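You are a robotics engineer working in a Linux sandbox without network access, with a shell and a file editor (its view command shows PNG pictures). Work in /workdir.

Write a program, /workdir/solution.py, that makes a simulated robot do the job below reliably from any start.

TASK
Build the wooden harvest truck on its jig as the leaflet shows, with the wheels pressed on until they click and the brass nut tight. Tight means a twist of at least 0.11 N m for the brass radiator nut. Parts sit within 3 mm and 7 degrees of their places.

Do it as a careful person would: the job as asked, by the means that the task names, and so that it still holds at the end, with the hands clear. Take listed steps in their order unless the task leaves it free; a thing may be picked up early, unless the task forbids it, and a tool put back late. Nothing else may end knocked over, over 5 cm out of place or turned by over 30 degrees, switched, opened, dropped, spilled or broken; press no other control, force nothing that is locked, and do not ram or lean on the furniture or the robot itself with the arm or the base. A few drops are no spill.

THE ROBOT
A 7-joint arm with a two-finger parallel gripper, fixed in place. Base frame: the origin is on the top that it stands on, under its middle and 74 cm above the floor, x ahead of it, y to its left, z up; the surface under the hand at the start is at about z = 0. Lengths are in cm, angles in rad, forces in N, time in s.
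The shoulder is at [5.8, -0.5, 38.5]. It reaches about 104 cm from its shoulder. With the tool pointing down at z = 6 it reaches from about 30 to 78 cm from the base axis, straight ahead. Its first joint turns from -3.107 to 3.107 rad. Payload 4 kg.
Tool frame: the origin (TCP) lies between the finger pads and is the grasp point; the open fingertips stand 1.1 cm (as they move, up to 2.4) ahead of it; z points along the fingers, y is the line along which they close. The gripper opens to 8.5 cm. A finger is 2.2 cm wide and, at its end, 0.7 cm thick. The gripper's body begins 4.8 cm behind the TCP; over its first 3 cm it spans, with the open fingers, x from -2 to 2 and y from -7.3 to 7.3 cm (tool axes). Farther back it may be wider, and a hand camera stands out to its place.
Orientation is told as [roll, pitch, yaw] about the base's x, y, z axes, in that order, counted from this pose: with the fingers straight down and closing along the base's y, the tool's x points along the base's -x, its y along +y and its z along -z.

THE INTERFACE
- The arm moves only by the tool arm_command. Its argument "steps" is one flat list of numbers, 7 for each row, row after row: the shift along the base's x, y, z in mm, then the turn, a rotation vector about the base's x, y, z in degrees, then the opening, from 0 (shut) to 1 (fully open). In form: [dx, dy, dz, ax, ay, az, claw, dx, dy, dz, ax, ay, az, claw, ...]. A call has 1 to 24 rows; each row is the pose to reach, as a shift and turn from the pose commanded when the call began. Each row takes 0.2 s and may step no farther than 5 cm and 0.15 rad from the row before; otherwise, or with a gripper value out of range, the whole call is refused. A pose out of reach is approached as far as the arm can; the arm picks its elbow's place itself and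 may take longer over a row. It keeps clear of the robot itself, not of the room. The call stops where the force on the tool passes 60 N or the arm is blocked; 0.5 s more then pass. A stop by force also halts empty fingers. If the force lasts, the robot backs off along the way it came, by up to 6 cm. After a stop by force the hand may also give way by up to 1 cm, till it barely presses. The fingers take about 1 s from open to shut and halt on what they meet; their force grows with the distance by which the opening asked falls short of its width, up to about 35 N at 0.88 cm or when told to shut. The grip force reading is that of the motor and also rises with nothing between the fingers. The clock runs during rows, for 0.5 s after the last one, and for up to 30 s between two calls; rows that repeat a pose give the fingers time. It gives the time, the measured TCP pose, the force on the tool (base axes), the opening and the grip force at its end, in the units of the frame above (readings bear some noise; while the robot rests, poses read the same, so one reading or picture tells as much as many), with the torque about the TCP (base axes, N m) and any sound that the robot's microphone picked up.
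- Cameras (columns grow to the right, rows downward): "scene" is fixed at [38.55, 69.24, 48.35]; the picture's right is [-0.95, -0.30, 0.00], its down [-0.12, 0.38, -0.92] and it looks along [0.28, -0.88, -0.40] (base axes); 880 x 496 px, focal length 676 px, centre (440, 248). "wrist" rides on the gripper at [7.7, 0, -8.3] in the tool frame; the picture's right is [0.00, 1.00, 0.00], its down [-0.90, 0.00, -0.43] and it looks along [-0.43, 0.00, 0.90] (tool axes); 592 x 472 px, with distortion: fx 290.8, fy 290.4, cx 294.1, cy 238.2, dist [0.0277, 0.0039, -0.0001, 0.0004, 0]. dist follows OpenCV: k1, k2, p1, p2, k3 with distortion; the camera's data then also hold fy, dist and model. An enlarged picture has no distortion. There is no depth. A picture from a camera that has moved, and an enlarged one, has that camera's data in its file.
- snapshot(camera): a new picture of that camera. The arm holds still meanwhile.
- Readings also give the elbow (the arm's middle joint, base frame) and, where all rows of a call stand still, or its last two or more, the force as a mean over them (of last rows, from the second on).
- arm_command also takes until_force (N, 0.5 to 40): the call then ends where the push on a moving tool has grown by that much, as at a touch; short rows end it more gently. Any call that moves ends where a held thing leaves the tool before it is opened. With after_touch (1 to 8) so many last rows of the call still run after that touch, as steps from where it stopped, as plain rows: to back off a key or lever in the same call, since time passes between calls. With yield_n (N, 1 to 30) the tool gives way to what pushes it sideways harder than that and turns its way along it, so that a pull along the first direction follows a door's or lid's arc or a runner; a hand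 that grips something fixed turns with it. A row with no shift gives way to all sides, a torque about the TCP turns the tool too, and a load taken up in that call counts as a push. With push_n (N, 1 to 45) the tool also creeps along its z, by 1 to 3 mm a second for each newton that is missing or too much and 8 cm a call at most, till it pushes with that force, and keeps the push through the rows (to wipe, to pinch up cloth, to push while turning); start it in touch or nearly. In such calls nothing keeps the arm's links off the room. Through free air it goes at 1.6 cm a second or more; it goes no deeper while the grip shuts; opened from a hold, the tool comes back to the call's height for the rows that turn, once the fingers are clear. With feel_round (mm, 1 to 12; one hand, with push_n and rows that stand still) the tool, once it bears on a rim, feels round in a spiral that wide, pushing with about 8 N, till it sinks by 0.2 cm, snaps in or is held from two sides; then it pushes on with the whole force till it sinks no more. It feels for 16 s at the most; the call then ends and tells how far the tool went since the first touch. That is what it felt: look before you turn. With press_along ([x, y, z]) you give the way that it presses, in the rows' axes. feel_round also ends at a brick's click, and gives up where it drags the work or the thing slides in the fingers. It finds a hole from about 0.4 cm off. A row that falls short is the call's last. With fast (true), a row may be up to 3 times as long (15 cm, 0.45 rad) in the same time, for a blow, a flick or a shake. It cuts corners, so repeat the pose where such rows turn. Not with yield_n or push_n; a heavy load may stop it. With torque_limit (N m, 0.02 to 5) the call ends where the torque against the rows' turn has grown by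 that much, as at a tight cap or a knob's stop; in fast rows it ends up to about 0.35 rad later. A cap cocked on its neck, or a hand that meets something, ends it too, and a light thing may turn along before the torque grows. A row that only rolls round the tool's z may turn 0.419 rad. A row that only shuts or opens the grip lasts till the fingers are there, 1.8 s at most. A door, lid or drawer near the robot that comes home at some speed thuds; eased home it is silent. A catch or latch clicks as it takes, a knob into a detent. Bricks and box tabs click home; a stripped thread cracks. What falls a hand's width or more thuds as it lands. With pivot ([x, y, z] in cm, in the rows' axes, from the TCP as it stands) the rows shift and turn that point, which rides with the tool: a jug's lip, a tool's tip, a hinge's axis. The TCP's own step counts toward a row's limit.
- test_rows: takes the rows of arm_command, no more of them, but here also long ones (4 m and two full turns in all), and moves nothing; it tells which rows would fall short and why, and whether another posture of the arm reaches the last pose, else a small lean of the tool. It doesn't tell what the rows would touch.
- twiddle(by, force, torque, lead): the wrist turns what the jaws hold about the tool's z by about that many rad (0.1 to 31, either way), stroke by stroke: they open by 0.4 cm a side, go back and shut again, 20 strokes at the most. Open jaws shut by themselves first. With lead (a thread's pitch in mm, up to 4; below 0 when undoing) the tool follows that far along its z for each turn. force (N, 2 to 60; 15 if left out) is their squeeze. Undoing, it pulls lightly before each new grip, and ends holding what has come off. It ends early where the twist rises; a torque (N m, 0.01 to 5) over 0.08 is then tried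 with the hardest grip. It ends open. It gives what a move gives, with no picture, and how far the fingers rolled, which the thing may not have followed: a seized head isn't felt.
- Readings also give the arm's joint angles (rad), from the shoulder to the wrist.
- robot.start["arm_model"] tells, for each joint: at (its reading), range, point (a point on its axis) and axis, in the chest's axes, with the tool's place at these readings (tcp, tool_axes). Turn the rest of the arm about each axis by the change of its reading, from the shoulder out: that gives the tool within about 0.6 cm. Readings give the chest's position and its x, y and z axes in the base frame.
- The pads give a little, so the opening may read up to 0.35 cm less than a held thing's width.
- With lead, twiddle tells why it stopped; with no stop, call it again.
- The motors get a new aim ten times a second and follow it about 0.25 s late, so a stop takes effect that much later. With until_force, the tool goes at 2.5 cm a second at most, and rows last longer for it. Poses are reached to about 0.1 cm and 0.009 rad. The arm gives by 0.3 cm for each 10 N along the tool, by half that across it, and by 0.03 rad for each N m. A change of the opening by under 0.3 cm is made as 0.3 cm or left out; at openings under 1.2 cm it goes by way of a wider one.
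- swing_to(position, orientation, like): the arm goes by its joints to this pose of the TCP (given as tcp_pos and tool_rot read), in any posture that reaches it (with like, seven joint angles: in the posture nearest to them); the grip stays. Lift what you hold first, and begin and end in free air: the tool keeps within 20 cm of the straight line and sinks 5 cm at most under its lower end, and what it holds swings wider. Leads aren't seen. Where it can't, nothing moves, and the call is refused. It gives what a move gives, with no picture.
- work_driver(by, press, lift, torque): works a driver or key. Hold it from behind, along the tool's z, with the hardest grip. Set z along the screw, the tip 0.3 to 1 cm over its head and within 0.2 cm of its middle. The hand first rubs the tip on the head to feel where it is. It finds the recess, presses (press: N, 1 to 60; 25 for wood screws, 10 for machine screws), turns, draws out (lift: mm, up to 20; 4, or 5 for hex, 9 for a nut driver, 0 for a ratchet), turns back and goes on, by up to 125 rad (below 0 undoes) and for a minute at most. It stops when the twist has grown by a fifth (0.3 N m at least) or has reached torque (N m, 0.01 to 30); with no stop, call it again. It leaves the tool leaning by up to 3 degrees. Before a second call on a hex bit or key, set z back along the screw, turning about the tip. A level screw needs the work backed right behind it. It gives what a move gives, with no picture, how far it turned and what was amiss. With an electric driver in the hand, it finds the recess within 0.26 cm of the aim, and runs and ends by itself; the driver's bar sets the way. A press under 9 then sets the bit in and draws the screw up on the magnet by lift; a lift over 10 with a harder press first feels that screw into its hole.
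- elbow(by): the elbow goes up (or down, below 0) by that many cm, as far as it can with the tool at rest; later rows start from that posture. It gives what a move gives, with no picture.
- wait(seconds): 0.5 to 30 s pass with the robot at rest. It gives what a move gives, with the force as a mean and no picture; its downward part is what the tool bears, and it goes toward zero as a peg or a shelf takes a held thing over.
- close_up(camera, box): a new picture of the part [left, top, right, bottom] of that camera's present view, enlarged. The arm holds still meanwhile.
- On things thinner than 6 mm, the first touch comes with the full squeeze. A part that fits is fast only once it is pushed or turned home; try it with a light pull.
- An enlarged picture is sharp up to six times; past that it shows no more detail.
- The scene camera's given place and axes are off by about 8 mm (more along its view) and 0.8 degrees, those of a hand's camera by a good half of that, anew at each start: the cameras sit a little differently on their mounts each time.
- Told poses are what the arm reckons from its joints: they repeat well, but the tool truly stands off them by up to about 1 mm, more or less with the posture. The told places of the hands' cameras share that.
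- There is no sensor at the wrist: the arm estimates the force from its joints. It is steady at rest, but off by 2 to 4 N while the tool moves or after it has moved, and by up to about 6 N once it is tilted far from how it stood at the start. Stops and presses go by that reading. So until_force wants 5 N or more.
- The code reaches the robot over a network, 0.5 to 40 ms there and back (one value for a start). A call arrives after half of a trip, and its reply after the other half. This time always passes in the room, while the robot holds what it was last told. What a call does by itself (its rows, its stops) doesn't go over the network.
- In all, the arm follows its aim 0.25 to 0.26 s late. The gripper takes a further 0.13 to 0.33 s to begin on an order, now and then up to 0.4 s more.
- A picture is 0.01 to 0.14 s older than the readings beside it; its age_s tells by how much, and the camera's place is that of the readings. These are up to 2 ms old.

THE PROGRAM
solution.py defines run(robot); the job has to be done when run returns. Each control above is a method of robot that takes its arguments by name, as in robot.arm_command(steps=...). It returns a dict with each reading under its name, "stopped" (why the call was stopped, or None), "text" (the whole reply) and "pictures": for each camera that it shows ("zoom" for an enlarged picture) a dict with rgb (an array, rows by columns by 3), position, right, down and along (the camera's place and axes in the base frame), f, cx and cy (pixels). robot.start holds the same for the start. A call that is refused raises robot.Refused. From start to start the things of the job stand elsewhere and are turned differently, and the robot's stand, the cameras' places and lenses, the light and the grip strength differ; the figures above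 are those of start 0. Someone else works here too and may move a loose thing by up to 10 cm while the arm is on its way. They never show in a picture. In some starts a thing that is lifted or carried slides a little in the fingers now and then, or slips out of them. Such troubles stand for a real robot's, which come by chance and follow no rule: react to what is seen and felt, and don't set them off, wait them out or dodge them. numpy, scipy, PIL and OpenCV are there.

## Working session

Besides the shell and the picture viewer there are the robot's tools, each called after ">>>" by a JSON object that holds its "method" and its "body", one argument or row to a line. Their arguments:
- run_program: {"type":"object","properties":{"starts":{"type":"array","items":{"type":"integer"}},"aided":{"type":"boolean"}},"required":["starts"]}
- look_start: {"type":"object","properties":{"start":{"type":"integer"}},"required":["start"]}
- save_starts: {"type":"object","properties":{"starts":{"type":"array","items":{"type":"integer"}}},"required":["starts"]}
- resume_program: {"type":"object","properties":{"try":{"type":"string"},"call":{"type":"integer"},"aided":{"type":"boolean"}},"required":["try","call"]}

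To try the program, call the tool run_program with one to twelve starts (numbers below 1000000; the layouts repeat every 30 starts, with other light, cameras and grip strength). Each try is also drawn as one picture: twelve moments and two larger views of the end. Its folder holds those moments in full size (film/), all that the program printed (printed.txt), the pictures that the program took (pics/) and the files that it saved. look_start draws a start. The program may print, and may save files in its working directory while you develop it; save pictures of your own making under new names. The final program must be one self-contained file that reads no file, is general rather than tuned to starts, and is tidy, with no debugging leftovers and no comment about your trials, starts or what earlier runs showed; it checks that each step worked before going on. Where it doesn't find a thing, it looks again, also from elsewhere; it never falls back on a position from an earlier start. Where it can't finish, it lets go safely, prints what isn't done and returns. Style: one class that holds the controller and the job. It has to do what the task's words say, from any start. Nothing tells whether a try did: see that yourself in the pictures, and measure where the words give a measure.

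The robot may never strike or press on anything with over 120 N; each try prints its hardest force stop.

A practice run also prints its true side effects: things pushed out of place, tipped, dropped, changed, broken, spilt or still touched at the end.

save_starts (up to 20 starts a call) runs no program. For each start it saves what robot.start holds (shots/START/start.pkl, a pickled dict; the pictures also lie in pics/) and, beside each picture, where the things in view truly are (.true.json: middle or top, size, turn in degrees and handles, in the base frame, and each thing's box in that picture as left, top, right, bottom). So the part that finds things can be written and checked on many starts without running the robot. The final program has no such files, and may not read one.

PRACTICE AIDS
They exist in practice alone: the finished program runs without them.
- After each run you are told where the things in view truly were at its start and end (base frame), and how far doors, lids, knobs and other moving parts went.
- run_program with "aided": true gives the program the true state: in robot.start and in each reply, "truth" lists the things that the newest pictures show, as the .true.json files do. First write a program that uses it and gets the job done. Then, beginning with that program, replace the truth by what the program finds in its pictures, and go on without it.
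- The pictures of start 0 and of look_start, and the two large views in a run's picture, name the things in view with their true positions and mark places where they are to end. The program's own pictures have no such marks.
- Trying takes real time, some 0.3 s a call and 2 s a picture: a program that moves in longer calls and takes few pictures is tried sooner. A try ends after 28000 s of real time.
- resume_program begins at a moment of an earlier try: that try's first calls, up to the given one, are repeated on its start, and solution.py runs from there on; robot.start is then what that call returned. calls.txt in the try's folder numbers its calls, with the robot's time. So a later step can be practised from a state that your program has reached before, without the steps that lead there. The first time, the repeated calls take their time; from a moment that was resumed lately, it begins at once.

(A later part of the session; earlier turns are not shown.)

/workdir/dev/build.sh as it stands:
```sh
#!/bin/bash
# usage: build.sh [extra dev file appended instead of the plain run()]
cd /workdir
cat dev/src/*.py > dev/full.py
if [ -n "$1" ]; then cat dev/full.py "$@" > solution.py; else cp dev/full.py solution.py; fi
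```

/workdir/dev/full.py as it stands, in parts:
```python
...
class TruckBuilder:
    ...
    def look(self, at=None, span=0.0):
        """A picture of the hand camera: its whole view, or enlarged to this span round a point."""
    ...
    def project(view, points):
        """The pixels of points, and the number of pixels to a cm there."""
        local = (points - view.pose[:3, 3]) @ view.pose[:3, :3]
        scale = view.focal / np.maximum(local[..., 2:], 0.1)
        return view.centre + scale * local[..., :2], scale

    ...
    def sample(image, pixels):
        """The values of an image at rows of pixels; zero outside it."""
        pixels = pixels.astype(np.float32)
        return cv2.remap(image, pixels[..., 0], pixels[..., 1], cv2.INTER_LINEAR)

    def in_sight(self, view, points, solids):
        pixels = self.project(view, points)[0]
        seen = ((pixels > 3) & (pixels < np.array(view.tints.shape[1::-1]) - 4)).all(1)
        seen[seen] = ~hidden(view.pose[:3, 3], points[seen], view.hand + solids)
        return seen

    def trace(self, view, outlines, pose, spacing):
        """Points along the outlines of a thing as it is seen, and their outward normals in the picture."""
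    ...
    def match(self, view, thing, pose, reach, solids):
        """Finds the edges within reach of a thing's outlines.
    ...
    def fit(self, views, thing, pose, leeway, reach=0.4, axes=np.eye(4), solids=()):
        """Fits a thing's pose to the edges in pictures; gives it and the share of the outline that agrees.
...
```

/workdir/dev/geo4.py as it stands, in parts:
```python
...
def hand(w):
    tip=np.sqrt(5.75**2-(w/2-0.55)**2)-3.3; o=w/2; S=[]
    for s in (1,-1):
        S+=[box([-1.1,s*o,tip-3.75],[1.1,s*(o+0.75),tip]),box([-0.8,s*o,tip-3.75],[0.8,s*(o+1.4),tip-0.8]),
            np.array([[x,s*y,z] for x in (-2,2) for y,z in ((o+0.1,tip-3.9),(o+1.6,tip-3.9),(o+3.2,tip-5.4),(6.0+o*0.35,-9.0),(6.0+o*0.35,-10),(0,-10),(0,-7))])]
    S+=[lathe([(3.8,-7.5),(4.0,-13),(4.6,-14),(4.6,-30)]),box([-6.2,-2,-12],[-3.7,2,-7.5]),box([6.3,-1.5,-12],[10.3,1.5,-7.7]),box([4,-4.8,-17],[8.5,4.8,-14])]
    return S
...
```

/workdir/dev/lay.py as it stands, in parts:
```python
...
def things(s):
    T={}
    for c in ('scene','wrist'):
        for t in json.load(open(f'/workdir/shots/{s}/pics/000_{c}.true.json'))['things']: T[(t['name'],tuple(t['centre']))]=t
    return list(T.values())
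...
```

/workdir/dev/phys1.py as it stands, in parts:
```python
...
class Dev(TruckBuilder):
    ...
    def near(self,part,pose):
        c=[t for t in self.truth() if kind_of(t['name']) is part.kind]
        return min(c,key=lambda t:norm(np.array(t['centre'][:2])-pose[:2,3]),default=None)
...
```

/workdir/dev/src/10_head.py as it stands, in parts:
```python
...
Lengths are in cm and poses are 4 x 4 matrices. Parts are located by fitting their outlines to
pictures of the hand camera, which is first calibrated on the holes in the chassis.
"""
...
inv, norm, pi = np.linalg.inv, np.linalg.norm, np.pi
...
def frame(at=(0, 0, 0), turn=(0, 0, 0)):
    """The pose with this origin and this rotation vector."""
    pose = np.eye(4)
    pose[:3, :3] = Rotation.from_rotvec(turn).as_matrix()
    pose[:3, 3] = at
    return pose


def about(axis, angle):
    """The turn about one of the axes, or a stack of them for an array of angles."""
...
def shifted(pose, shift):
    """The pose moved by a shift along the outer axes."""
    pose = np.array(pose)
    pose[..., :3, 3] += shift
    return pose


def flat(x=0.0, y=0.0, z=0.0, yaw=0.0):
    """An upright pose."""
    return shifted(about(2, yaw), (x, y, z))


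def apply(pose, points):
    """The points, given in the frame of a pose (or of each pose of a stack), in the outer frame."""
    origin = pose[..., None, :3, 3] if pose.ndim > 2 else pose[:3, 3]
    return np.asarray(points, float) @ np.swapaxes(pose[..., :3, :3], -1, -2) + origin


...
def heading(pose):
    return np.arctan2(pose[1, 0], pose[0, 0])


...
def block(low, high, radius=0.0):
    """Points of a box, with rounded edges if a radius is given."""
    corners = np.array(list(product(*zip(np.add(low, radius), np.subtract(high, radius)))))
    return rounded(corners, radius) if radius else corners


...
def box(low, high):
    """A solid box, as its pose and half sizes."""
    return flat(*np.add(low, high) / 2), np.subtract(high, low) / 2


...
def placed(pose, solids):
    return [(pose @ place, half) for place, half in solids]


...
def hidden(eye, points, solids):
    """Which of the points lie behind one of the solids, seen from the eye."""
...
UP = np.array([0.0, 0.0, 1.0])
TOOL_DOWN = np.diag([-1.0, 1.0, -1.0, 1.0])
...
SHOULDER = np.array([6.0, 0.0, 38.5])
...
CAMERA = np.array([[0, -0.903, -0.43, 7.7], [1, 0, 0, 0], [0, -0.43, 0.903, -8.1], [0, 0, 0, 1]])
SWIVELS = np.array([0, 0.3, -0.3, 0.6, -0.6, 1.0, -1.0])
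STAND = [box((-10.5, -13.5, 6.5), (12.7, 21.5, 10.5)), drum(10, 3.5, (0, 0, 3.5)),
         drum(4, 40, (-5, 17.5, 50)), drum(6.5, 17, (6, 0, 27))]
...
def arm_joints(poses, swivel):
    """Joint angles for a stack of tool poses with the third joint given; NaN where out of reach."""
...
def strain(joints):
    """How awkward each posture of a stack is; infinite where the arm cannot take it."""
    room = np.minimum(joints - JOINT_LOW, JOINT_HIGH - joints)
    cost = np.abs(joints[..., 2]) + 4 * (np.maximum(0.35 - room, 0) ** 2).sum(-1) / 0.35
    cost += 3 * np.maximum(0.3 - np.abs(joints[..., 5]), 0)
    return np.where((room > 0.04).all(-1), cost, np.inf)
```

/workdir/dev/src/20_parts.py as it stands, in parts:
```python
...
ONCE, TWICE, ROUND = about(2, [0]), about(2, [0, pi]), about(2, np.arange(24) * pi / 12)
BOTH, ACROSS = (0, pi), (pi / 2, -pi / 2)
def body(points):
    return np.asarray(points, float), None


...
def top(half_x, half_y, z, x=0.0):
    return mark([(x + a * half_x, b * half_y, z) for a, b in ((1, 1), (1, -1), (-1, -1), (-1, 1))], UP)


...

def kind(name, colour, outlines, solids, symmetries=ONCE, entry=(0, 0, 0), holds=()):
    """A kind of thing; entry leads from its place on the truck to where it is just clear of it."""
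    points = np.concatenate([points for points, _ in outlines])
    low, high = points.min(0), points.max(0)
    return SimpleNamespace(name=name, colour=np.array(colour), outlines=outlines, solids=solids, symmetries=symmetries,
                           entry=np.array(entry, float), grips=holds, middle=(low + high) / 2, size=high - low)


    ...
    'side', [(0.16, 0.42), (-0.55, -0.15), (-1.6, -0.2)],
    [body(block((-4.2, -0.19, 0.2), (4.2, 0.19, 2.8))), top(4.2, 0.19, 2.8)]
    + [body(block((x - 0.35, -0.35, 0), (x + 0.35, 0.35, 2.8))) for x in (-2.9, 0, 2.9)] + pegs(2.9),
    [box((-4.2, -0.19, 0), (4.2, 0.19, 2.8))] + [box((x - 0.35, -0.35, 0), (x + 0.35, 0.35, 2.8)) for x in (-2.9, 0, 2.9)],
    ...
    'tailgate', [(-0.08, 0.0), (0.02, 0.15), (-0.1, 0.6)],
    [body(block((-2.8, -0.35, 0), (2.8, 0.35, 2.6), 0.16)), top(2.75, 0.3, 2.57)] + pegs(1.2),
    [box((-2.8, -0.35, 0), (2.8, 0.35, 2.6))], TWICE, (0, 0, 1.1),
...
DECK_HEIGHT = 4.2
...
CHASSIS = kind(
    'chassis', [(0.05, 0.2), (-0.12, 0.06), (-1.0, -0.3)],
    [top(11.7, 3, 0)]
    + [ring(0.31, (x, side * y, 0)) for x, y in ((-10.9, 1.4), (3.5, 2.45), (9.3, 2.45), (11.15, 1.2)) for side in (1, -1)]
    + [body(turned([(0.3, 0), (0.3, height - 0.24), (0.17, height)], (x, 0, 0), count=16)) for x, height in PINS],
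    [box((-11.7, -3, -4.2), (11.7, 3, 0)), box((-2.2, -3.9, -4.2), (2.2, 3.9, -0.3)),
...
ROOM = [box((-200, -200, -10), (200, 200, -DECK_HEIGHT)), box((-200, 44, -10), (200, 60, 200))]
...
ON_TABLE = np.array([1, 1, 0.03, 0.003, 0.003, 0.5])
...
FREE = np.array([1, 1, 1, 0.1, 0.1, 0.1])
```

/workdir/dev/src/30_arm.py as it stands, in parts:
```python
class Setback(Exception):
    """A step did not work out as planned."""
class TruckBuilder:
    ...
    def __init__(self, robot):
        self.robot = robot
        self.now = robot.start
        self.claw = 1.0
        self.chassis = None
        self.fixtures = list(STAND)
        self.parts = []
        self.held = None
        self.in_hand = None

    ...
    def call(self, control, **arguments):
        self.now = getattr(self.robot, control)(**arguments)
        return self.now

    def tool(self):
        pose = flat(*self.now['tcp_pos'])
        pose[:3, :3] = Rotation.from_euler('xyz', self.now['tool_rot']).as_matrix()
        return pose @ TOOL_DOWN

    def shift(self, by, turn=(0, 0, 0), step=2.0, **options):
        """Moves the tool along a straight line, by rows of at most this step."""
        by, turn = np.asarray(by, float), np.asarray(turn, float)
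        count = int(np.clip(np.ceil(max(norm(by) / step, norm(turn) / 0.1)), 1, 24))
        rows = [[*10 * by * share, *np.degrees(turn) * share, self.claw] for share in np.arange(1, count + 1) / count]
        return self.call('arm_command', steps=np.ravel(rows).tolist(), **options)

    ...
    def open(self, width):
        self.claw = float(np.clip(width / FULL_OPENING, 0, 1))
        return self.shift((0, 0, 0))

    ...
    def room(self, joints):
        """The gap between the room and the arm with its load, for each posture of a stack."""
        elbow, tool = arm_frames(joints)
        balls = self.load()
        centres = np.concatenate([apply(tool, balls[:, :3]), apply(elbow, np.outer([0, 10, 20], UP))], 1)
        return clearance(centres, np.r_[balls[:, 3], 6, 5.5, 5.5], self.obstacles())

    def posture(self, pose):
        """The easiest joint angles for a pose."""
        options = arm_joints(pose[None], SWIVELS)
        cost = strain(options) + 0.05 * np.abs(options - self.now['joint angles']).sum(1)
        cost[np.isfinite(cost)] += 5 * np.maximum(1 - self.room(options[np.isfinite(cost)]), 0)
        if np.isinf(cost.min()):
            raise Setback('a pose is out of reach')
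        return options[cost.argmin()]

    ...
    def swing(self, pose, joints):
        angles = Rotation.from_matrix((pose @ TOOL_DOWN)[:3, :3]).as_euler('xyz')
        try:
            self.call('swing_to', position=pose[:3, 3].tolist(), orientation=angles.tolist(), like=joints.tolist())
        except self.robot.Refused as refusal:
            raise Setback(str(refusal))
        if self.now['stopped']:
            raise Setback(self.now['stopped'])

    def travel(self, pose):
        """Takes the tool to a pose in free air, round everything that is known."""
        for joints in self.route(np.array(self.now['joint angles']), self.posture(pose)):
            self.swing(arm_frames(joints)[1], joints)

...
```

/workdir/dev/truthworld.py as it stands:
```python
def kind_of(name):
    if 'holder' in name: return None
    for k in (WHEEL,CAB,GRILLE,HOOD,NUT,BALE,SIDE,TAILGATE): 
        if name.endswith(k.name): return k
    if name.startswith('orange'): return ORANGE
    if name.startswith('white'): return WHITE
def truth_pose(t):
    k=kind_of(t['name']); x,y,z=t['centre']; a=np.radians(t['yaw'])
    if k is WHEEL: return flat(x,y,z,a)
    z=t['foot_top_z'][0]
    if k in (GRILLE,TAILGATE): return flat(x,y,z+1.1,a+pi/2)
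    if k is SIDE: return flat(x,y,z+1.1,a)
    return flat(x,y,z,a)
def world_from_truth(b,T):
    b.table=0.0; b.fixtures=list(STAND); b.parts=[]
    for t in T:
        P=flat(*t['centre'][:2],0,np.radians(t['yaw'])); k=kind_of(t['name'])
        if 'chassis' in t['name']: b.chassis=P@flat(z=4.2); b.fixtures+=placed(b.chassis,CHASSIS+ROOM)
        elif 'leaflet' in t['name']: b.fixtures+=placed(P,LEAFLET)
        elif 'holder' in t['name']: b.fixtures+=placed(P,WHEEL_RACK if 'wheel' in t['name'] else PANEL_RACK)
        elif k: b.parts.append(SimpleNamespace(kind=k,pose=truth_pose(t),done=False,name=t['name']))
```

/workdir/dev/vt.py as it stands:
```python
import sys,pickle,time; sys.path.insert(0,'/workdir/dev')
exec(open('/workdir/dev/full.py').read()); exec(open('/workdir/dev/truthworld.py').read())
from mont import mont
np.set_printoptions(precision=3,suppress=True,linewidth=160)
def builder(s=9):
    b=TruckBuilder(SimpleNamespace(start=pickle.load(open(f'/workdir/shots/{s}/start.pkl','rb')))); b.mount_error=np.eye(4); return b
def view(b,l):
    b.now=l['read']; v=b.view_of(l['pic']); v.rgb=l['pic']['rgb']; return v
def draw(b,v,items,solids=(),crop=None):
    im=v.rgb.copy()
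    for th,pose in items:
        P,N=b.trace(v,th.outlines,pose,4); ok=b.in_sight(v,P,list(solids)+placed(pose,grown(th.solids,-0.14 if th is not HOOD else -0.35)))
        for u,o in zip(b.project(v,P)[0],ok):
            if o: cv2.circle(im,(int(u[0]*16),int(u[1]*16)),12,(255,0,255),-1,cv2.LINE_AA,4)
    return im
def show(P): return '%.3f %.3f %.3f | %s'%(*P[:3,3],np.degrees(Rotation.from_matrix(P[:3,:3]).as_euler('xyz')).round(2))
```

View /tmp/m.png

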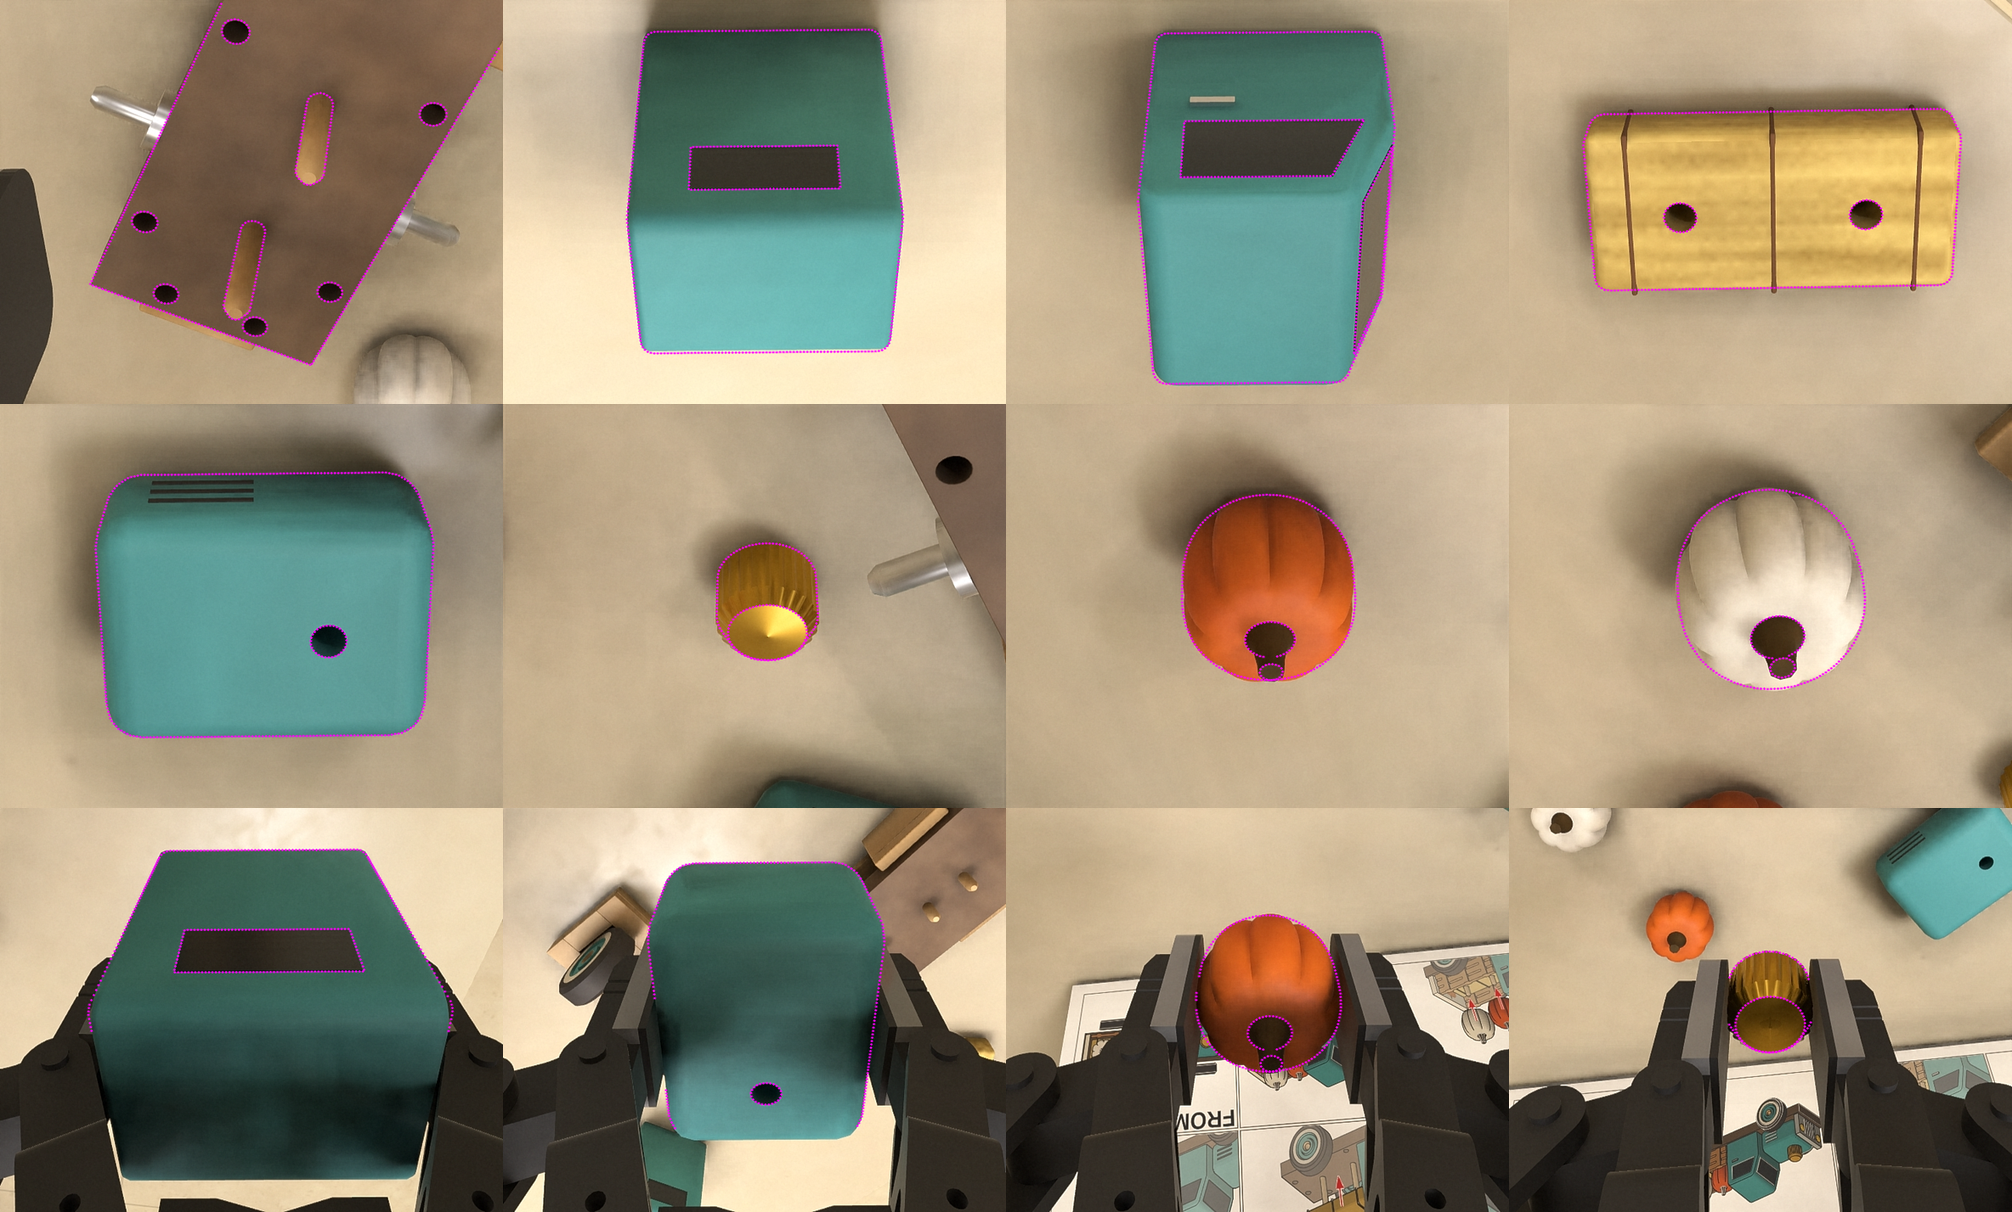

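```bash
cd /workdir && sed -i 's/CHASSIS+ROOM/CHASSIS.solids+ROOM/; s/placed(P,LEAFLET)/placed(P,grown(LEAFLET.solids,1))/; s/WHEEL_RACK if .wheel. in t\[.name.\] else PANEL_RACK)/(WHEEL_RACK if "wheel" in t["name"] else PANEL_RACK).solids)/' dev/truthworld.py && python3 /tmp/t2.py | cut -c1-200
```

```text
47 side[45. 10.] [ 0.08 -0.05 -0.14] 0.3 q0.89; side[42.  7.] [ 0.15 -0.02 -0.13] 0.3 q0.89; tailgate[47. 12.] [ 0.1  -0.09 -0.03] 0.4 q0.77;
48 side[45. 10.] [ 0.1  -0.03 -0.15] 0.2 q0.9; side[42.  7.] [ 0.14 -0.03 -0.14] 0.2 q0.9;
49 side[45. 10.] [ 0.08 -0.05 -0.15] 0.3 q0.91; side[42.  7.] [ 0.08 -0.09 -0.16] 0.2 q0.9; tailgate[47. 12.] [ 0.1  -0.08 -0.1 ] 0.2 q0.55;
50 side[45. 10.] [ 0.08 -0.04 -0.16] 0.3 q0.89; tailgate[47. 12.] [ 0.09 -0.09 -0.02] 0.4 q0.77; grille[50. 15.] [ 0.13 -0.02 -0.11] 0.4 q1.0;
51 tailgate[47. 12.] [ 0.09 -0.09 -0.03] 0.4 q0.77; grille[50. 15.] [ 0.06 -0.09 -0.09] 0.2 q1.0;
52 side[45. 10.] [ 0.12 -0.02 -0.15] 0.4 q0.89; side[42.  7.] [ 0.16 -0.07 -0.12] 0.3 q0.89; tailgate[47. 12.] [ 0.14 -0.08 -0.02] 0.4 q0.9;
53 side[45. 10.] [ 0.11 -0.03 -0.13] 0.2 q0.91; side[42.  7.] [ 0.18 -0.08 -0.1 ] 0.4 q0.91;
54 side[45. 10.] [ 0.12 -0.04 -0.12] 0.2 q0.91; side[42.  7.] [ 0.18 -0.08 -0.1 ] 0.4 q0.91; tailgate[47. 12.] [ 0.15 -0.1  -0.  ] 0.3 q0.98;
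55 side[45. 10.] [ 0.11 -0.03 -0.13] 0.2 q0.91; tailgate[47. 12.] [ 0.15 -0.1   0.  ] 0.3 q0.99; grille[50. 15.] [ 0.13 -0.02 -0.09] 0.2 q0.99;
56 tailgate[47. 12.] [ 0.15 -0.09 -0.01] 0.4 q0.98; grille[50. 15.] [ 0.13 -0.02 -0.08] 0.2 q0.99;
57 side[45. 10.] [ 0.13  0.03 -0.18] 0.1 q0.93; side[42.  7.] [ 0.1  -0.05 -0.19] 0.1 q0.9; tailgate[47. 12.] [ 0.17 -0.01  0.01] 0.3 q0.74;
58 side[45. 10.] [ 0.11  0.02 -0.18] 0.1 q0.92; side[42.  7.] [ 0.08 -0.05 -0.18] 0.1 q0.83;
59 side[45. 10.] [ 0.11  0.03 -0.18] 0.1 q0.93; side[42.  7.] [ 0.04 -0.08 -0.19] 0.1 q0.92; tailgate[47. 12.] [0.17 0.01 0.02] 0.2 q0.83;
60 side[45. 10.] [ 0.14  0.04 -0.17] 0.2 q0.92; tailgate[47. 12.] [0.17 0.01 0.02] 0.2 q0.81; grille[50. 15.] [ 0.14  0.02 -0.11] 0.2 q1.0;
61 tailgate[47. 12.] [0.17 0.   0.02] 0.2 q0.78; grille[50. 15.] [ 0.14  0.03 -0.11] 0.2 q0.93;
62 side[45. 10.] [ 0.06 -0.09 -0.16] 0.0 q0.88; side[42.  7.] [ 0.03 -0.15 -0.2 ] -0.1 q0.88; tailgate[47. 12.] [ 0.2  -0.02  0.  ] 0.2 q0.79;
63 side[45. 10.] [ 0.09 -0.05 -0.16] -0.0 q0.93; side[42.  7.] [ 0.06 -0.13 -0.17] 0.1 q0.94;
64 side[45. 10.] [ 0.08 -0.06 -0.15] 0.0 q0.95; side[42.  7.] [ 0.05 -0.13 -0.17] 0.1 q0.92; tailgate[47. 12.] [ 0.21 -0.01  0.  ] 0.1 q0.93;
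65 side[45. 10.] [ 0.09 -0.05 -0.15] 0.0 q0.96; tailgate[47. 12.] [ 0.2  -0.01 -0.01] 0.2 q0.81; grille[50. 15.] [ 0.16 -0.01 -0.09] 0.2 q1.0;
66 tailgate[47. 12.] [ 0.21 -0.01 -0.  ] 0.1 q0.88; grille[50. 15.] [ 0.16 -0.01 -0.09] 0.2 q1.0;
67 side[45. 10.] [ 0.12  0.05 -0.1 ] 0.2 q0.9; side[42.  7.] [ 0.12 -0.01 -0.15] 0.2 q0.89; tailgate[47. 12.] [ 0.13 -0.02 -0.04] 0.1 q0.88;
68 side[45. 10.] [ 0.12  0.   -0.14] 0.2 q0.93; side[42.  7.] [ 0.14 -0.   -0.14] 0.3 q0.9;
69 side[45. 10.] [ 0.12  0.01 -0.14] 0.1 q0.89; side[42.  7.] [ 0.13 -0.   -0.14] 0.2 q0.9; tailgate[47. 12.] [ 0.13 -0.02  0.  ] 0.2 q0.99;
70 side[45. 10.] [ 0.12 -0.   -0.14] 0.1 q0.93; tailgate[47. 12.] [ 0.13 -0.02 -0.01] 0.2 q0.98; grille[50. 15.] [ 0.13  0.04 -0.07] 0.3 q0.99;
71 tailgate[47. 12.] [ 0.13 -0.02 -0.01] 0.2 q0.99; grille[50. 15.] [ 0.13  0.04 -0.07] 0.2 q1.0;
72 side[45. 10.] [ 0.11  0.04 -0.11] 0.1 q0.86; side[42.  7.] [ 0.11  0.02 -0.1 ] 0.1 q0.88; tailgate[47. 12.] [ 0.11 -0.02 -0.01] 0.3 q0.97;
73 side[45. 10.] [ 0.11  0.05 -0.12] 0.2 q0.87; side[42.  7.] [ 0.1   0.04 -0.1 ] 0.0 q0.9;
74 side[45. 10.] [ 0.11  0.04 -0.12] 0.2 q0.87; side[42.  7.] [ 0.1   0.04 -0.1 ] 0.0 q0.9; tailgate[47. 12.] [ 0.1  -0.01  0.  ] 0.1 q0.99;
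75 side[45. 10.] [ 0.11  0.05 -0.12] 0.2 q0.88; tailgate[47. 12.] [ 0.1  -0.01 -0.  ] 0.1 q1.0; grille[50. 15.] [ 0.13  0.03 -0.06] 0.3 q1.0;
76 tailgate[47. 12.] [ 0.1 -0.   0. ] 0.1 q0.99; grille[50. 15.] [ 0.13  0.02 -0.07] 0.2 q1.0;
77 wheel[ 74. -22.] [ 0.1  -0.16 -0.22] 0.1 q0.99; wheel[ 71. -25.] [ 0.02 -0.14 -0.2 ] 0.1 q1.0; wheel[ 68. -28.] [ 0.05 -0.13 -0.17] 0.2 q0.99;
78 wheel[ 74. -22.] [ 0.1  -0.14 -0.16] 0.1 q1.0;
79 wheel[ 68. -28.] [ 0.05 -0.12 -0.14] 0.1 q1.0; wheel[ 65. -30.] [ 0.09 -0.09 -0.13] 0.1 q1.0;
80 wheel[ 74. -22.] [ 0.17 -0.13 -0.18] 0.3 q1.0; wheel[ 71. -25.] [ 0.1  -0.13 -0.19] 0.3 q1.0; wheel[ 68. -28.] [ 0.12 -0.13 -0.18] 0.1 q0.98;
81 wheel[ 74. -22.] [ 0.14 -0.13 -0.13] 0.2 q1.0; wheel[ 71. -25.] [ 0.07 -0.12 -0.12] 0.1 q1.0;
82 wheel[ 68. -28.] [ 0.09 -0.08 -0.09] 0.1 q1.0; wheel[ 65. -30.] [ 0.13 -0.09 -0.12] 0.1 q1.0;
83 wheel[ 74. -22.] [ 0.14 -0.08 -0.22] 0.2 q1.0; wheel[ 71. -25.] [ 0.04 -0.09 -0.16] 0.1 q1.0; wheel[ 68. -28.] [ 0.07 -0.07 -0.19] 0.1 q1.0;
84 wheel[ 74. -22.] [ 0.1  -0.12 -0.14] 0.2 q1.0; wheel[ 71. -25.] [ 0.04 -0.09 -0.14] 0.2 q1.0;
85 wheel[ 65. -30.] [ 0.09 -0.07 -0.14] 0.1 q1.0;
86 wheel[ 74. -22.] [ 0.17 -0.1  -0.21] 0.2 q0.99; wheel[ 71. -25.] [ 0.09 -0.09 -0.2 ] 0.2 q0.99; wheel[ 68. -28.] [ 0.11 -0.08 -0.2 ] 0.2 q1.0;
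87 wheel[ 74. -22.] [ 0.15 -0.11 -0.13] 0.2 q1.0;
88 wheel[ 65. -30.] [ 0.13 -0.07 -0.13] 0.2 q1.0;
```

View /tmp/m.png

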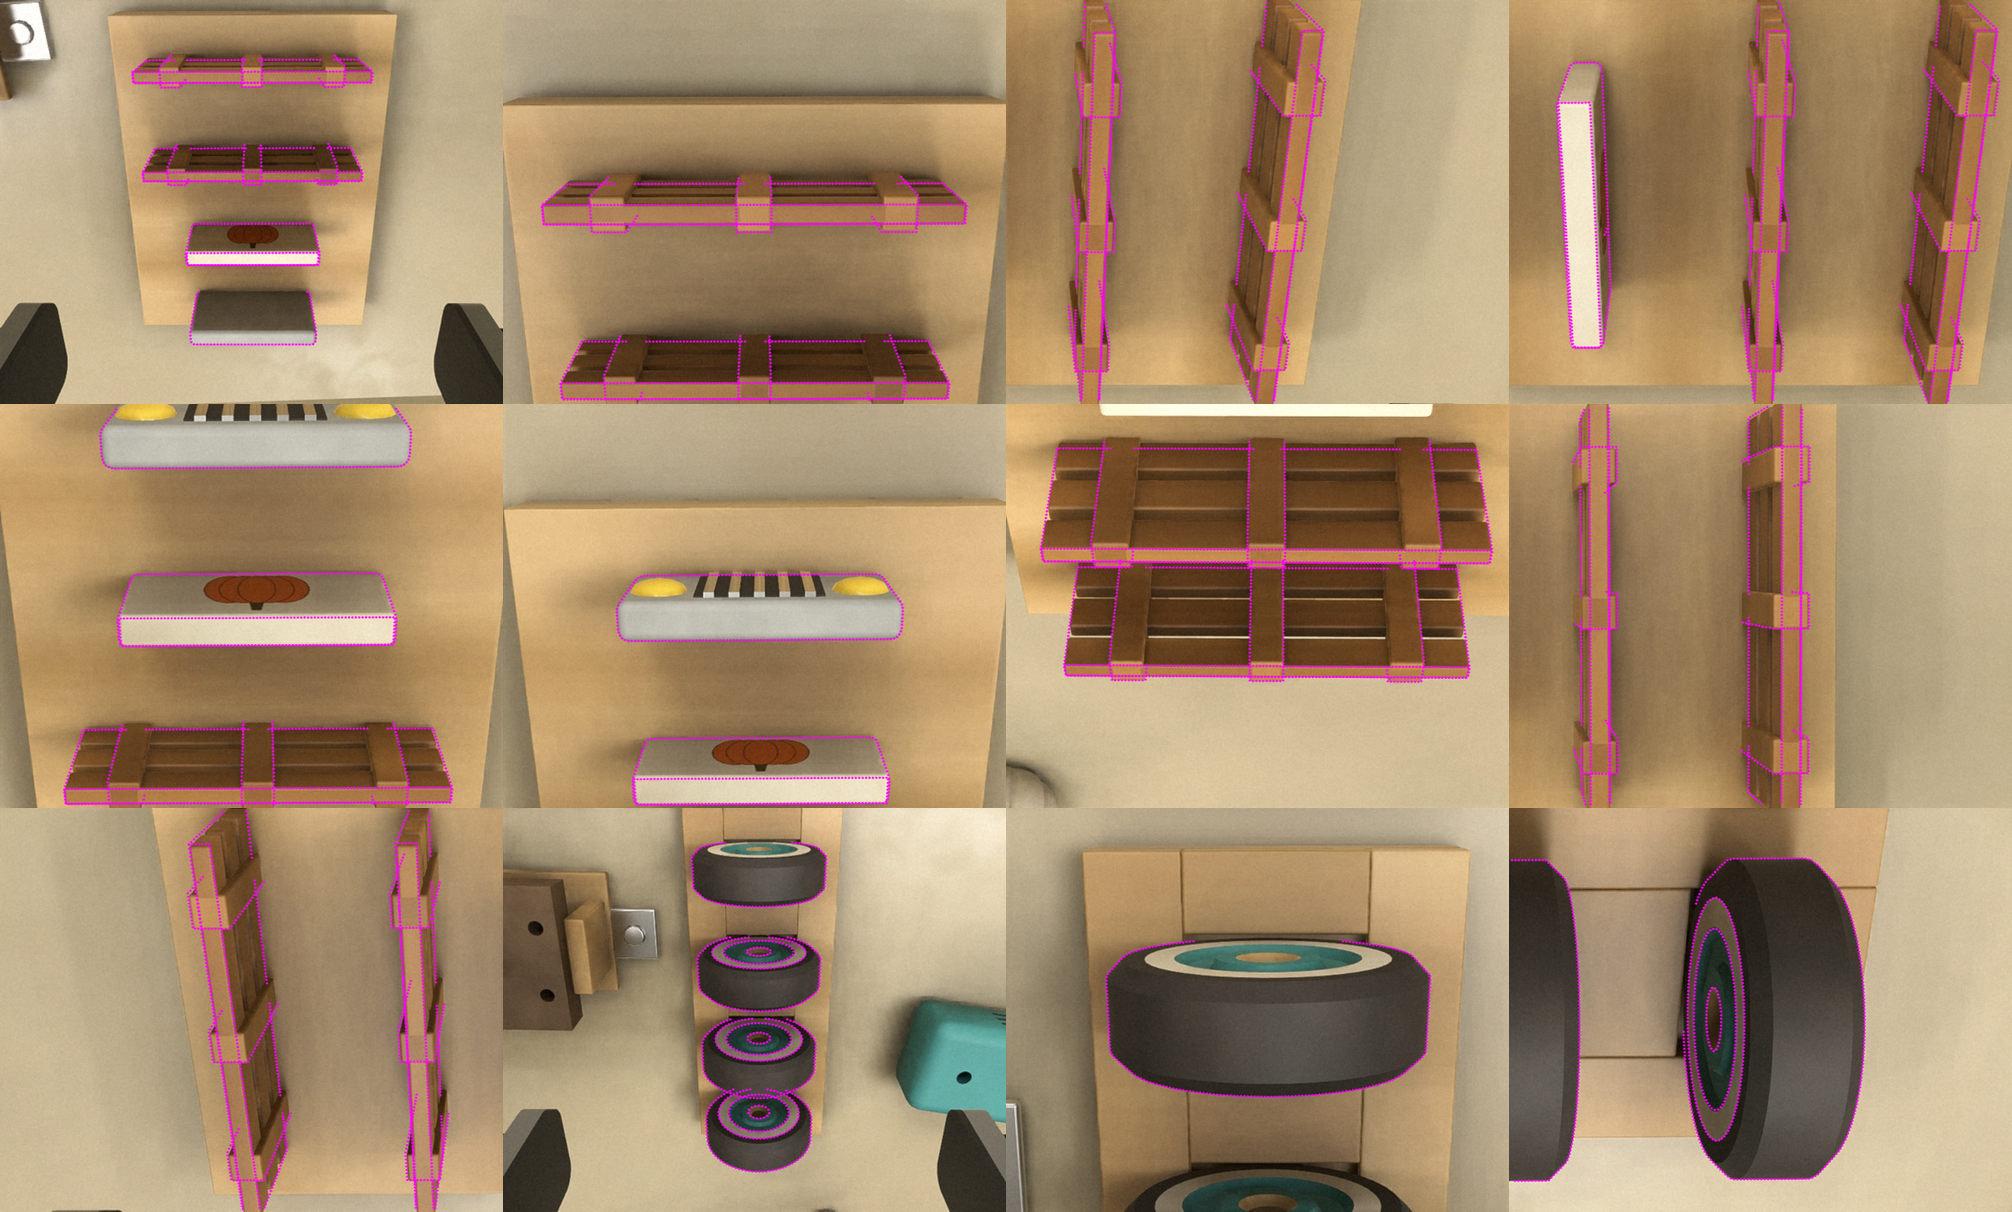

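```bash
cd /workdir && python3 - <<'E'
s=open('dev/src/20_parts.py').read()
s=s.replace("top(2.75, 0.3, 2.57)","top(2.78, 0.33, 2.52)")
s=s.replace("[body(block((-4.2, -0.19, 0.2), (4.2, 0.19, 2.8))), top(4.2, 0.19, 2.8)]","[body(block((-4.2, -0.19, 0), (4.2, 0.19, 2.8), 0.08)), top(4.18, 0.17, 2.77)]")
s=s.replace("[body(block((x - 0.35, -0.35, 0), (x + 0.35, 0.35, 2.8))) for x","[body(block((x - 0.35, -0.35, 0), (x + 0.35, 0.35, 2.8), 0.08)) for x")
s=s.replace('''def kind(name, colour, outlines, solids, symmetries=ONCE, entry=(0, 0, 0), holds=()):
    """A kind of thing; entry leads from its place on the truck to where it is just clear of it."""
    points = np.concatenate([points for points, _ in outlines])
    low, high = points.min(0), points.max(0)
    return SimpleNamespace(name=name, colour=np.array(colour), outlines=outlines, solids=solids, symmetries=symmetries,
                           entry=np.array(entry, float), grips=holds, middle=(low + high) / 2, size=high - low)
''','''def kind(name, colour, outlines, solids, symmetries=ONCE, entry=(0, 0, 0), holds=()):
    """A kind of thing; entry leads from its place on the truck to where it is just clear of it."""
    points = outlines[0][0]
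    low, high = points.min(0), points.max(0)
    return SimpleNamespace(name=name, colour=np.array(colour), outlines=outlines, solids=solids, symmetries=symmetries,
                           entry=np.array(entry, float), grips=holds, middle=(low + high) / 2, size=high - low)
''')
open('dev/src/20_parts.py','w').write(s)
s=open('dev/src/30_arm.py').read()
s=s.replace('''        self.chassis = None
        self.fixtures = list(STAND)
''','''        self.mount_error = np.eye(4)
        self.chassis = None
        self.table = 0.0
        self.fixtures = list(STAND)
''')
open('dev/src/30_arm.py','w').write(s)
E
cat > dev/src/45_find.py <<'E'
    def refit(self, views, thing, guesses, leeway, **options):
        """The best of the fits from several first guesses."""
        return max((self.fit(views, thing, guess, leeway, **options) for guess in guesses), key=lambda found: found[1])

    def work_area(self):
        """A grid of points, half a cm apart, on the part of the table where things may be."""
        if self.chassis is None:
            return np.stack(np.meshgrid(np.arange(15, 95, 0.5), np.arange(-55, 55, 0.5), [0.0]), -1)[:, :, 0]
        grid = np.stack(np.meshgrid(np.arange(-56, 60, 0.5), np.arange(-25, 34, 0.5), [-DECK_HEIGHT]), -1)[:, :, 0]
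        return apply(self.chassis, grid)

    def find(self, view, thing, rests, known, near=None):
        """Looks for a thing that lies in one of these ways; gives its pose and how sure that is.

        Patches of its colour on the open table are tried: the pose whose outline best encloses the
        patch is fitted to the edges there.
        """
        grid = self.work_area()
        seen = self.in_sight(view, grid.reshape(-1, 3), known).reshape(grid.shape[:2])
        if seen.sum() < 200:
            return None, 0.0
        table = self.sample(view.tints, self.project(view, grid)[0])[seen]
        tints = view.tints - np.median(table[table[:, 2] >= np.percentile(table[:, 2], 40)], 0)
        off = np.maximum(thing.colour[:, 0] - tints, tints - thing.colour[:, 1]).clip(0) / [0.02, 0.02, 0.12]
        like = np.exp(-0.5 * (off ** 2).sum(2)).astype(np.float32)
        height = apply(rests[0], thing.middle)[2]
        cover = self.sample(like, self.project(view, grid + height * UP)[0]) * seen
        cover = cv2.GaussianBlur(cover, (0, 0), 0.5 * np.sqrt(thing.size[0] * thing.size[1]))
        if near is not None:
            cover[norm(grid[..., :2] - near[0][:2], axis=2) > near[1]] = 0
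        like = cv2.GaussianBlur(like, (0, 0), 1.2)
        best = None, 0.0
        for _ in range(4):
            peak = np.unravel_index(cover.argmax(), cover.shape)
            if cover[peak] < 0.12:
                break
            for share, guess in self.enclose(view, like, thing, rests, grid[peak], known):
                pose, quality = self.fit([view], thing, guess, ON_TABLE, 0.6, solids=known)
                if quality * min(share / 0.6, 1) + 0.05 * share > best[1]:
                    best = pose, quality * min(share / 0.6, 1) + 0.05 * share
            cover[norm(grid - grid[peak], axis=2) < 2 + thing.size.max() / 3] = 0
        return best

    def enclose(self, view, like, thing, rests, spot, known):
        """The poses round a spot whose outlines best part a thing's colour from the rest, with their scores."""
        span = 1 + thing.size.max() / 6
        shifts = np.array(list(product(*[np.linspace(-span, span, 11)] * 2, [0])))
        guesses = []
        for rest, yaw in product(rests, np.arange(0, 2 * pi, pi / 24 if thing.size.max() > 10 else pi / 12)):
            pose = about(2, yaw) @ rest
            pose = shifted(pose, spot - apply(pose, thing.middle) * [1, 1, 0])
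            scale = self.project(view, spot)[1][0]
            points, normals = self.trace(view, thing.outlines[:1], pose, scale * thing.size.max() / 14)
            seen = self.in_sight(view, points, known)
            if seen.sum() <= 0.6 * len(points):
                continue
            pixels = self.project(view, points[seen] + shifts[:, None])[0]
            scores = sum(side * self.sample(like, pixels - side * depth * scale * normals[seen]).mean(1)
                         for side in (1, -1) for depth in (0.25, 0.25 + thing.size[:2].min() / 8)) / 2
            guesses.append((scores.max(), shifted(pose, shifts[scores.argmax()])))
        guesses.sort(key=lambda guess: -guess[0])
        return [guess for guess in guesses[:8] if guess[0] > max(0.2, 0.75 * guesses[0][0])]

    def aim(self, point, distance, headings=np.arange(12) * pi / 6, slants=(0, 0.25, -0.25, 0.45, -0.45, -0.7)):
        """Brings the camera to where it looks down at a point, in the easiest of the given ways."""
        ways = np.array([about(2, yaw) @ about(1, -slant) @ TOOL_DOWN @ about(2, pi / 2)
                         for yaw in headings for slant in np.negative(slants)])
        cameras = shifted(ways, point - distance * ways[:, :3, 2])
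        poses = cameras @ inv(CAMERA)
        joints = arm_joints(poses[:, None], SWIVELS)
        cost = strain(joints) + 0.25 * np.abs(joints - self.now['joint angles']).max(-1)
        joints = joints[np.arange(len(poses)), np.nan_to_num(cost, nan=np.inf).argmin(1)]
        cost = np.nan_to_num(cost, nan=np.inf, posinf=np.inf).min(1) + 1.5 * np.abs(np.tile(slants, len(headings)))
        for k in np.argsort(cost)[:np.isfinite(cost).sum()]:
            if self.room(joints[k][None])[0] >= 2.5 and not hidden(cameras[k, :3, 3], point[None], self.screens)[0]:
                self.travel(poses[k])
                self.call('wait', seconds=0.5)
                return True
        return False

    # Taking stock.

    def find_chassis(self):
        """Rises clear of everything and looks for the chassis round where the scene camera points."""
        scene = self.robot.start['pictures']['scene']
        middle = scene['position'] + scene['along'] * (10 - scene['position'][2]) / scene['along'][2]
        self.shift(UP * max(36 - self.now['tcp_pos'][2], 0))
        for aside in ((0, 0), (8, 0), (-8, 0), (0, 10), (0, -10)):
            here = self.tool()
            sight = (here @ CAMERA)[:3]
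            seen = sight[:, 3] - sight[:, 2] * sight[2, 3] / sight[2, 2]
            self.shift(np.r_[middle[:2] + aside - seen[:2], 0], step=3.5)
            self.call('wait', seconds=0.5)
            pose, sure = self.find(self.look(), CHASSIS, [flat(z=DECK_HEIGHT)], STAND)
            if sure > 0.4:
                guesses = [pose @ flat(x, y, yaw=yaw) for x, y, yaw in product((-0.5, 0, 0.5), (-0.3, 0.3), BOTH)]
                pose, sure = self.refit([self.look(pose[:3, 3], 26)], CHASSIS, guesses, FREE * [1, 1, 0.3, 0.1, 0.1, 1])
            if sure > 0.7:
                return flat(*pose[:2, 3], DECK_HEIGHT, heading(pose))
        raise Setback('the chassis was not found')

    def calibrate(self):
        """Looks at the chassis from several sides to learn its pose and how the camera sits on the hand."""
        views, poses = [], []
        outward = np.arctan2(*(self.chassis[:2, 3] - SHOULDER[:2])[::-1]) + pi
        for yaw, slant in ((2.2, 0.45), (1.1, 0), (0, 0.45), (0, -0.2), (-1.1, 0.45), (-2.2, 0.2)):
            if self.aim(self.chassis[:3, 3], 24, outward + yaw + np.array([-0.2, 0, 0.2]), [slant]):
                view = self.look(self.chassis[:3, 3], 22)
                guesses = [self.chassis @ flat(x, y) for x, y in product((-0.6, 0, 0.6), repeat=2)]
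                pose, quality = self.refit([view], CHASSIS, guesses, FREE, reach=0.6)
                if quality > 0.7:
                    views.append(view)
                    poses.append(pose)
        if len(views) < 4:
            raise Setback('the chassis was not seen well enough')
        matches = [self.match(view, CHASSIS, pose, 0.06, []) for view, pose in zip(views, poses)]

        def misses(x):
            error, chassis = frame(x[:3], x[3:6]), self.chassis @ frame(x[6:9], x[9:])
            return np.concatenate([(apply(inv(view.told @ error) @ chassis, points) * planes).sum(1)
                                   for view, (points, planes, _) in zip(views, matches)])

        x = least_squares(misses, np.zeros(12), loss='soft_l1', f_scale=0.03).x
        self.mount_error, self.chassis = frame(x[:3], x[3:6]), self.chassis @ frame(x[6:9], x[9:])
        self.table = self.chassis[2, 3] - DECK_HEIGHT

E
cat > dev/collect.py <<'E'
import time, pickle
np.set_printoptions(precision=3,suppress=True,linewidth=160)
class Dev(TruckBuilder):
    log=[]; tag=''
    def view_of(self,pic):
        v=super().view_of(pic); self.log.append(dict(tag=self.tag,pic=pic,read={k:x for k,x in self.now.items() if k not in('pictures','truth')},mount=self.mount_error,chassis=self.chassis)); return v
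    def refit(self,*a,**k):
        p,q=super().refit(*a,**k); print(' refit',p[:3,3],np.degrees(heading(p)).round(1),round(q,2)); return p,q
    def job(self):
        self.tag='first'
        self.chassis=self.find_chassis()
        self.screens=STAND+placed(self.chassis,[box((-36,22,-5),(36,44,24))])
        self.fixtures=self.screens+placed(self.chassis,CHASSIS.solids+ROOM)
        self.tag='cal'; self.calibrate(); print(self.now['time'],self.mount_error[:3,3],self.chassis[:3,3],np.degrees(Rotation.from_matrix(self.chassis[:3,:3]).as_euler('xyz')))
        xs=(-30,0,32)
        for x,y in [(0,12)]+[(x,-1) for x in xs]:
            self.tag=f'survey {x} {y}'
            ok=self.aim(apply(self.chassis,(x,y,-4.2)),42); self.look(); print(self.tag,ok,self.now['time'])
def run(robot):
    d=Dev(robot)
    try: d.job()
    finally: pickle.dump(d.log,open('log.pkl','wb'))
E
dev/build.sh dev/collect.py; cat > /tmp/t3.py <<'E'
exec(open('/workdir/dev/vt.py').read())
from lay import things
for s in range(20):
    b=builder(s); ch=[t for t in things(s) if 'chassis' in t['name']]; out=[]
    for cam in ('wrist','scene'):
        v=b.view_of(b.now['pictures'][cam]); t=time.time()
        if cam=='scene': v.hand=[]
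        P,q=b.find(v,CHASSIS,[flat(z=4.2)],STAND)
        out.append((None if P is None else P[:2,3].round(1), None if P is None else round(np.degrees(heading(P))),round(float(q),2),round(time.time()-t,1)))
    print(s,ch and (ch[0]['centre'][:2],ch[0]['yaw']),out)
b=builder(9)
print((about(2,0.)@TOOL_DOWN@about(2,pi/2)@inv(CAMERA))[:3,:3],(TOOL_DOWN@CAMERA))
E
python3 /tmp/t3.py
```

```text
0 ([57.3, -10.7], 135.0) [(array([ 57.4, -10.5]), 135, 0.78, 0.3), (array([ 57.5, -10.3]), 135, 0.89, 0.4)]
1 [] [(array([ 28.6, -12.3]), -54, 0.18, 0.3), (array([50.6, -3.4]), 135, 0.88, 0.5)]
2 ([53.1, -12.0], 180.0) [(array([ 53.2, -12.3]), -179, 0.63, 0.4), (array([ 61.9, -13.4]), 173, 0.18, 0.4)]
3 ([46.0, 29.1], -135.0) [(array([45.8, 29.3]), -135, 0.79, 0.4), (array([19.7, 26.7]), -165, 0.13, 0.4)]
4 ([53.1, -12.0], 180.0) [(array([ 53.1, -11.6]), -180, 0.8, 0.3), (array([55.3, 19.8]), -180, 0.14, 0.5)]
5 ([57.3, -10.7], 135.0) [(array([ 56.8, -10. ]), -53, 0.29, 0.4), (array([56. , -9.7]), 135, 0.92, 0.5)]
6 ([45.9, 13.4], 45.0) [(array([45.3, 13.6]), 46, 0.83, 0.2), (array([46.2, 12.9]), 44, 0.83, 0.3)]
7 ([33.0, 51.9], 90.0) [(array([33. , 52.4]), 90, 0.56, 0.2), (array([32.8, 51.4]), 89, 0.3, 0.5)]
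8 ([33.0, 51.9], 90.0) [(array([33.8, 52.6]), 89, 0.66, 0.3), (array([31.8, 51.4]), 90, 0.46, 0.4)]
9 ([53.0, 13.4], 45.0) [(array([53. , 13.7]), 45, 0.81, 0.2), (array([54.6, 14.4]), 45, 0.96, 0.3)]
10 ([48.1, 33.0], 180.0) [(array([48. , 33.1]), -180, 0.81, 0.3), (array([52.5, 35.5]), -179, 0.53, 0.5)]
11 [] [(array([ 46.9, -27.1]), -1, 0.52, 0.2), (array([ 45.1, -28.1]), 0, 0.91, 0.4)]
12 ([53.0, 20.4], 45.0) [(array([53.3, 20.2]), 45, 0.82, 0.3), (array([51.4, 20.5]), 46, 0.86, 0.3)]
13 ([48.1, 33.0], 180.0) [(array([47.7, 33.3]), 180, 0.59, 0.5), (array([ 41.4, -50.8]), -178, 0.13, 0.5)]
14 ([48.1, -7.0], 180.0) [(array([48.2, -7. ]), -180, 0.71, 0.3), (array([47.4, -6. ]), 180, 0.9, 0.4)]
15 [] [(array([ 90.5, -40.8]), -25, 0.17, 0.4), (array([ 85.8, -11.2]), -57, 0.18, 0.5)]
16 [] [(array([ 57.3, -11.4]), 133, 0.49, 0.3), (array([ 57.7, -10.8]), 135, 0.82, 0.4)]
17 ([24.8, 50.3], -135.0) [(array([25.8, 50.5]), -135, 0.31, 0.2), (array([15.2, 18.2]), 112, 0.13, 0.3)]
18 [] [(array([ 66.3, -11.5]), -149, 0.13, 0.2), (array([53.3, 16.6]), -179, 0.61, 0.3)]
19 ([49.4, 24.0], 45.0) [(array([49.5, 24.4]), 45, 0.28, 0.4), (array([49. , 23.5]), 45, 0.88, 0.4)]
[[-0.903 -0.    -0.43 ]
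 [-0.     1.    -0.   ]
 [ 0.43   0.    -0.903]] [[ 0.     0.903  0.43  -7.7  ]
 [ 1.     0.     0.     0.   ]
 [ 0.     0.43  -0.903  8.1  ]
 [ 0.     0.     0.     1.   ]]
```

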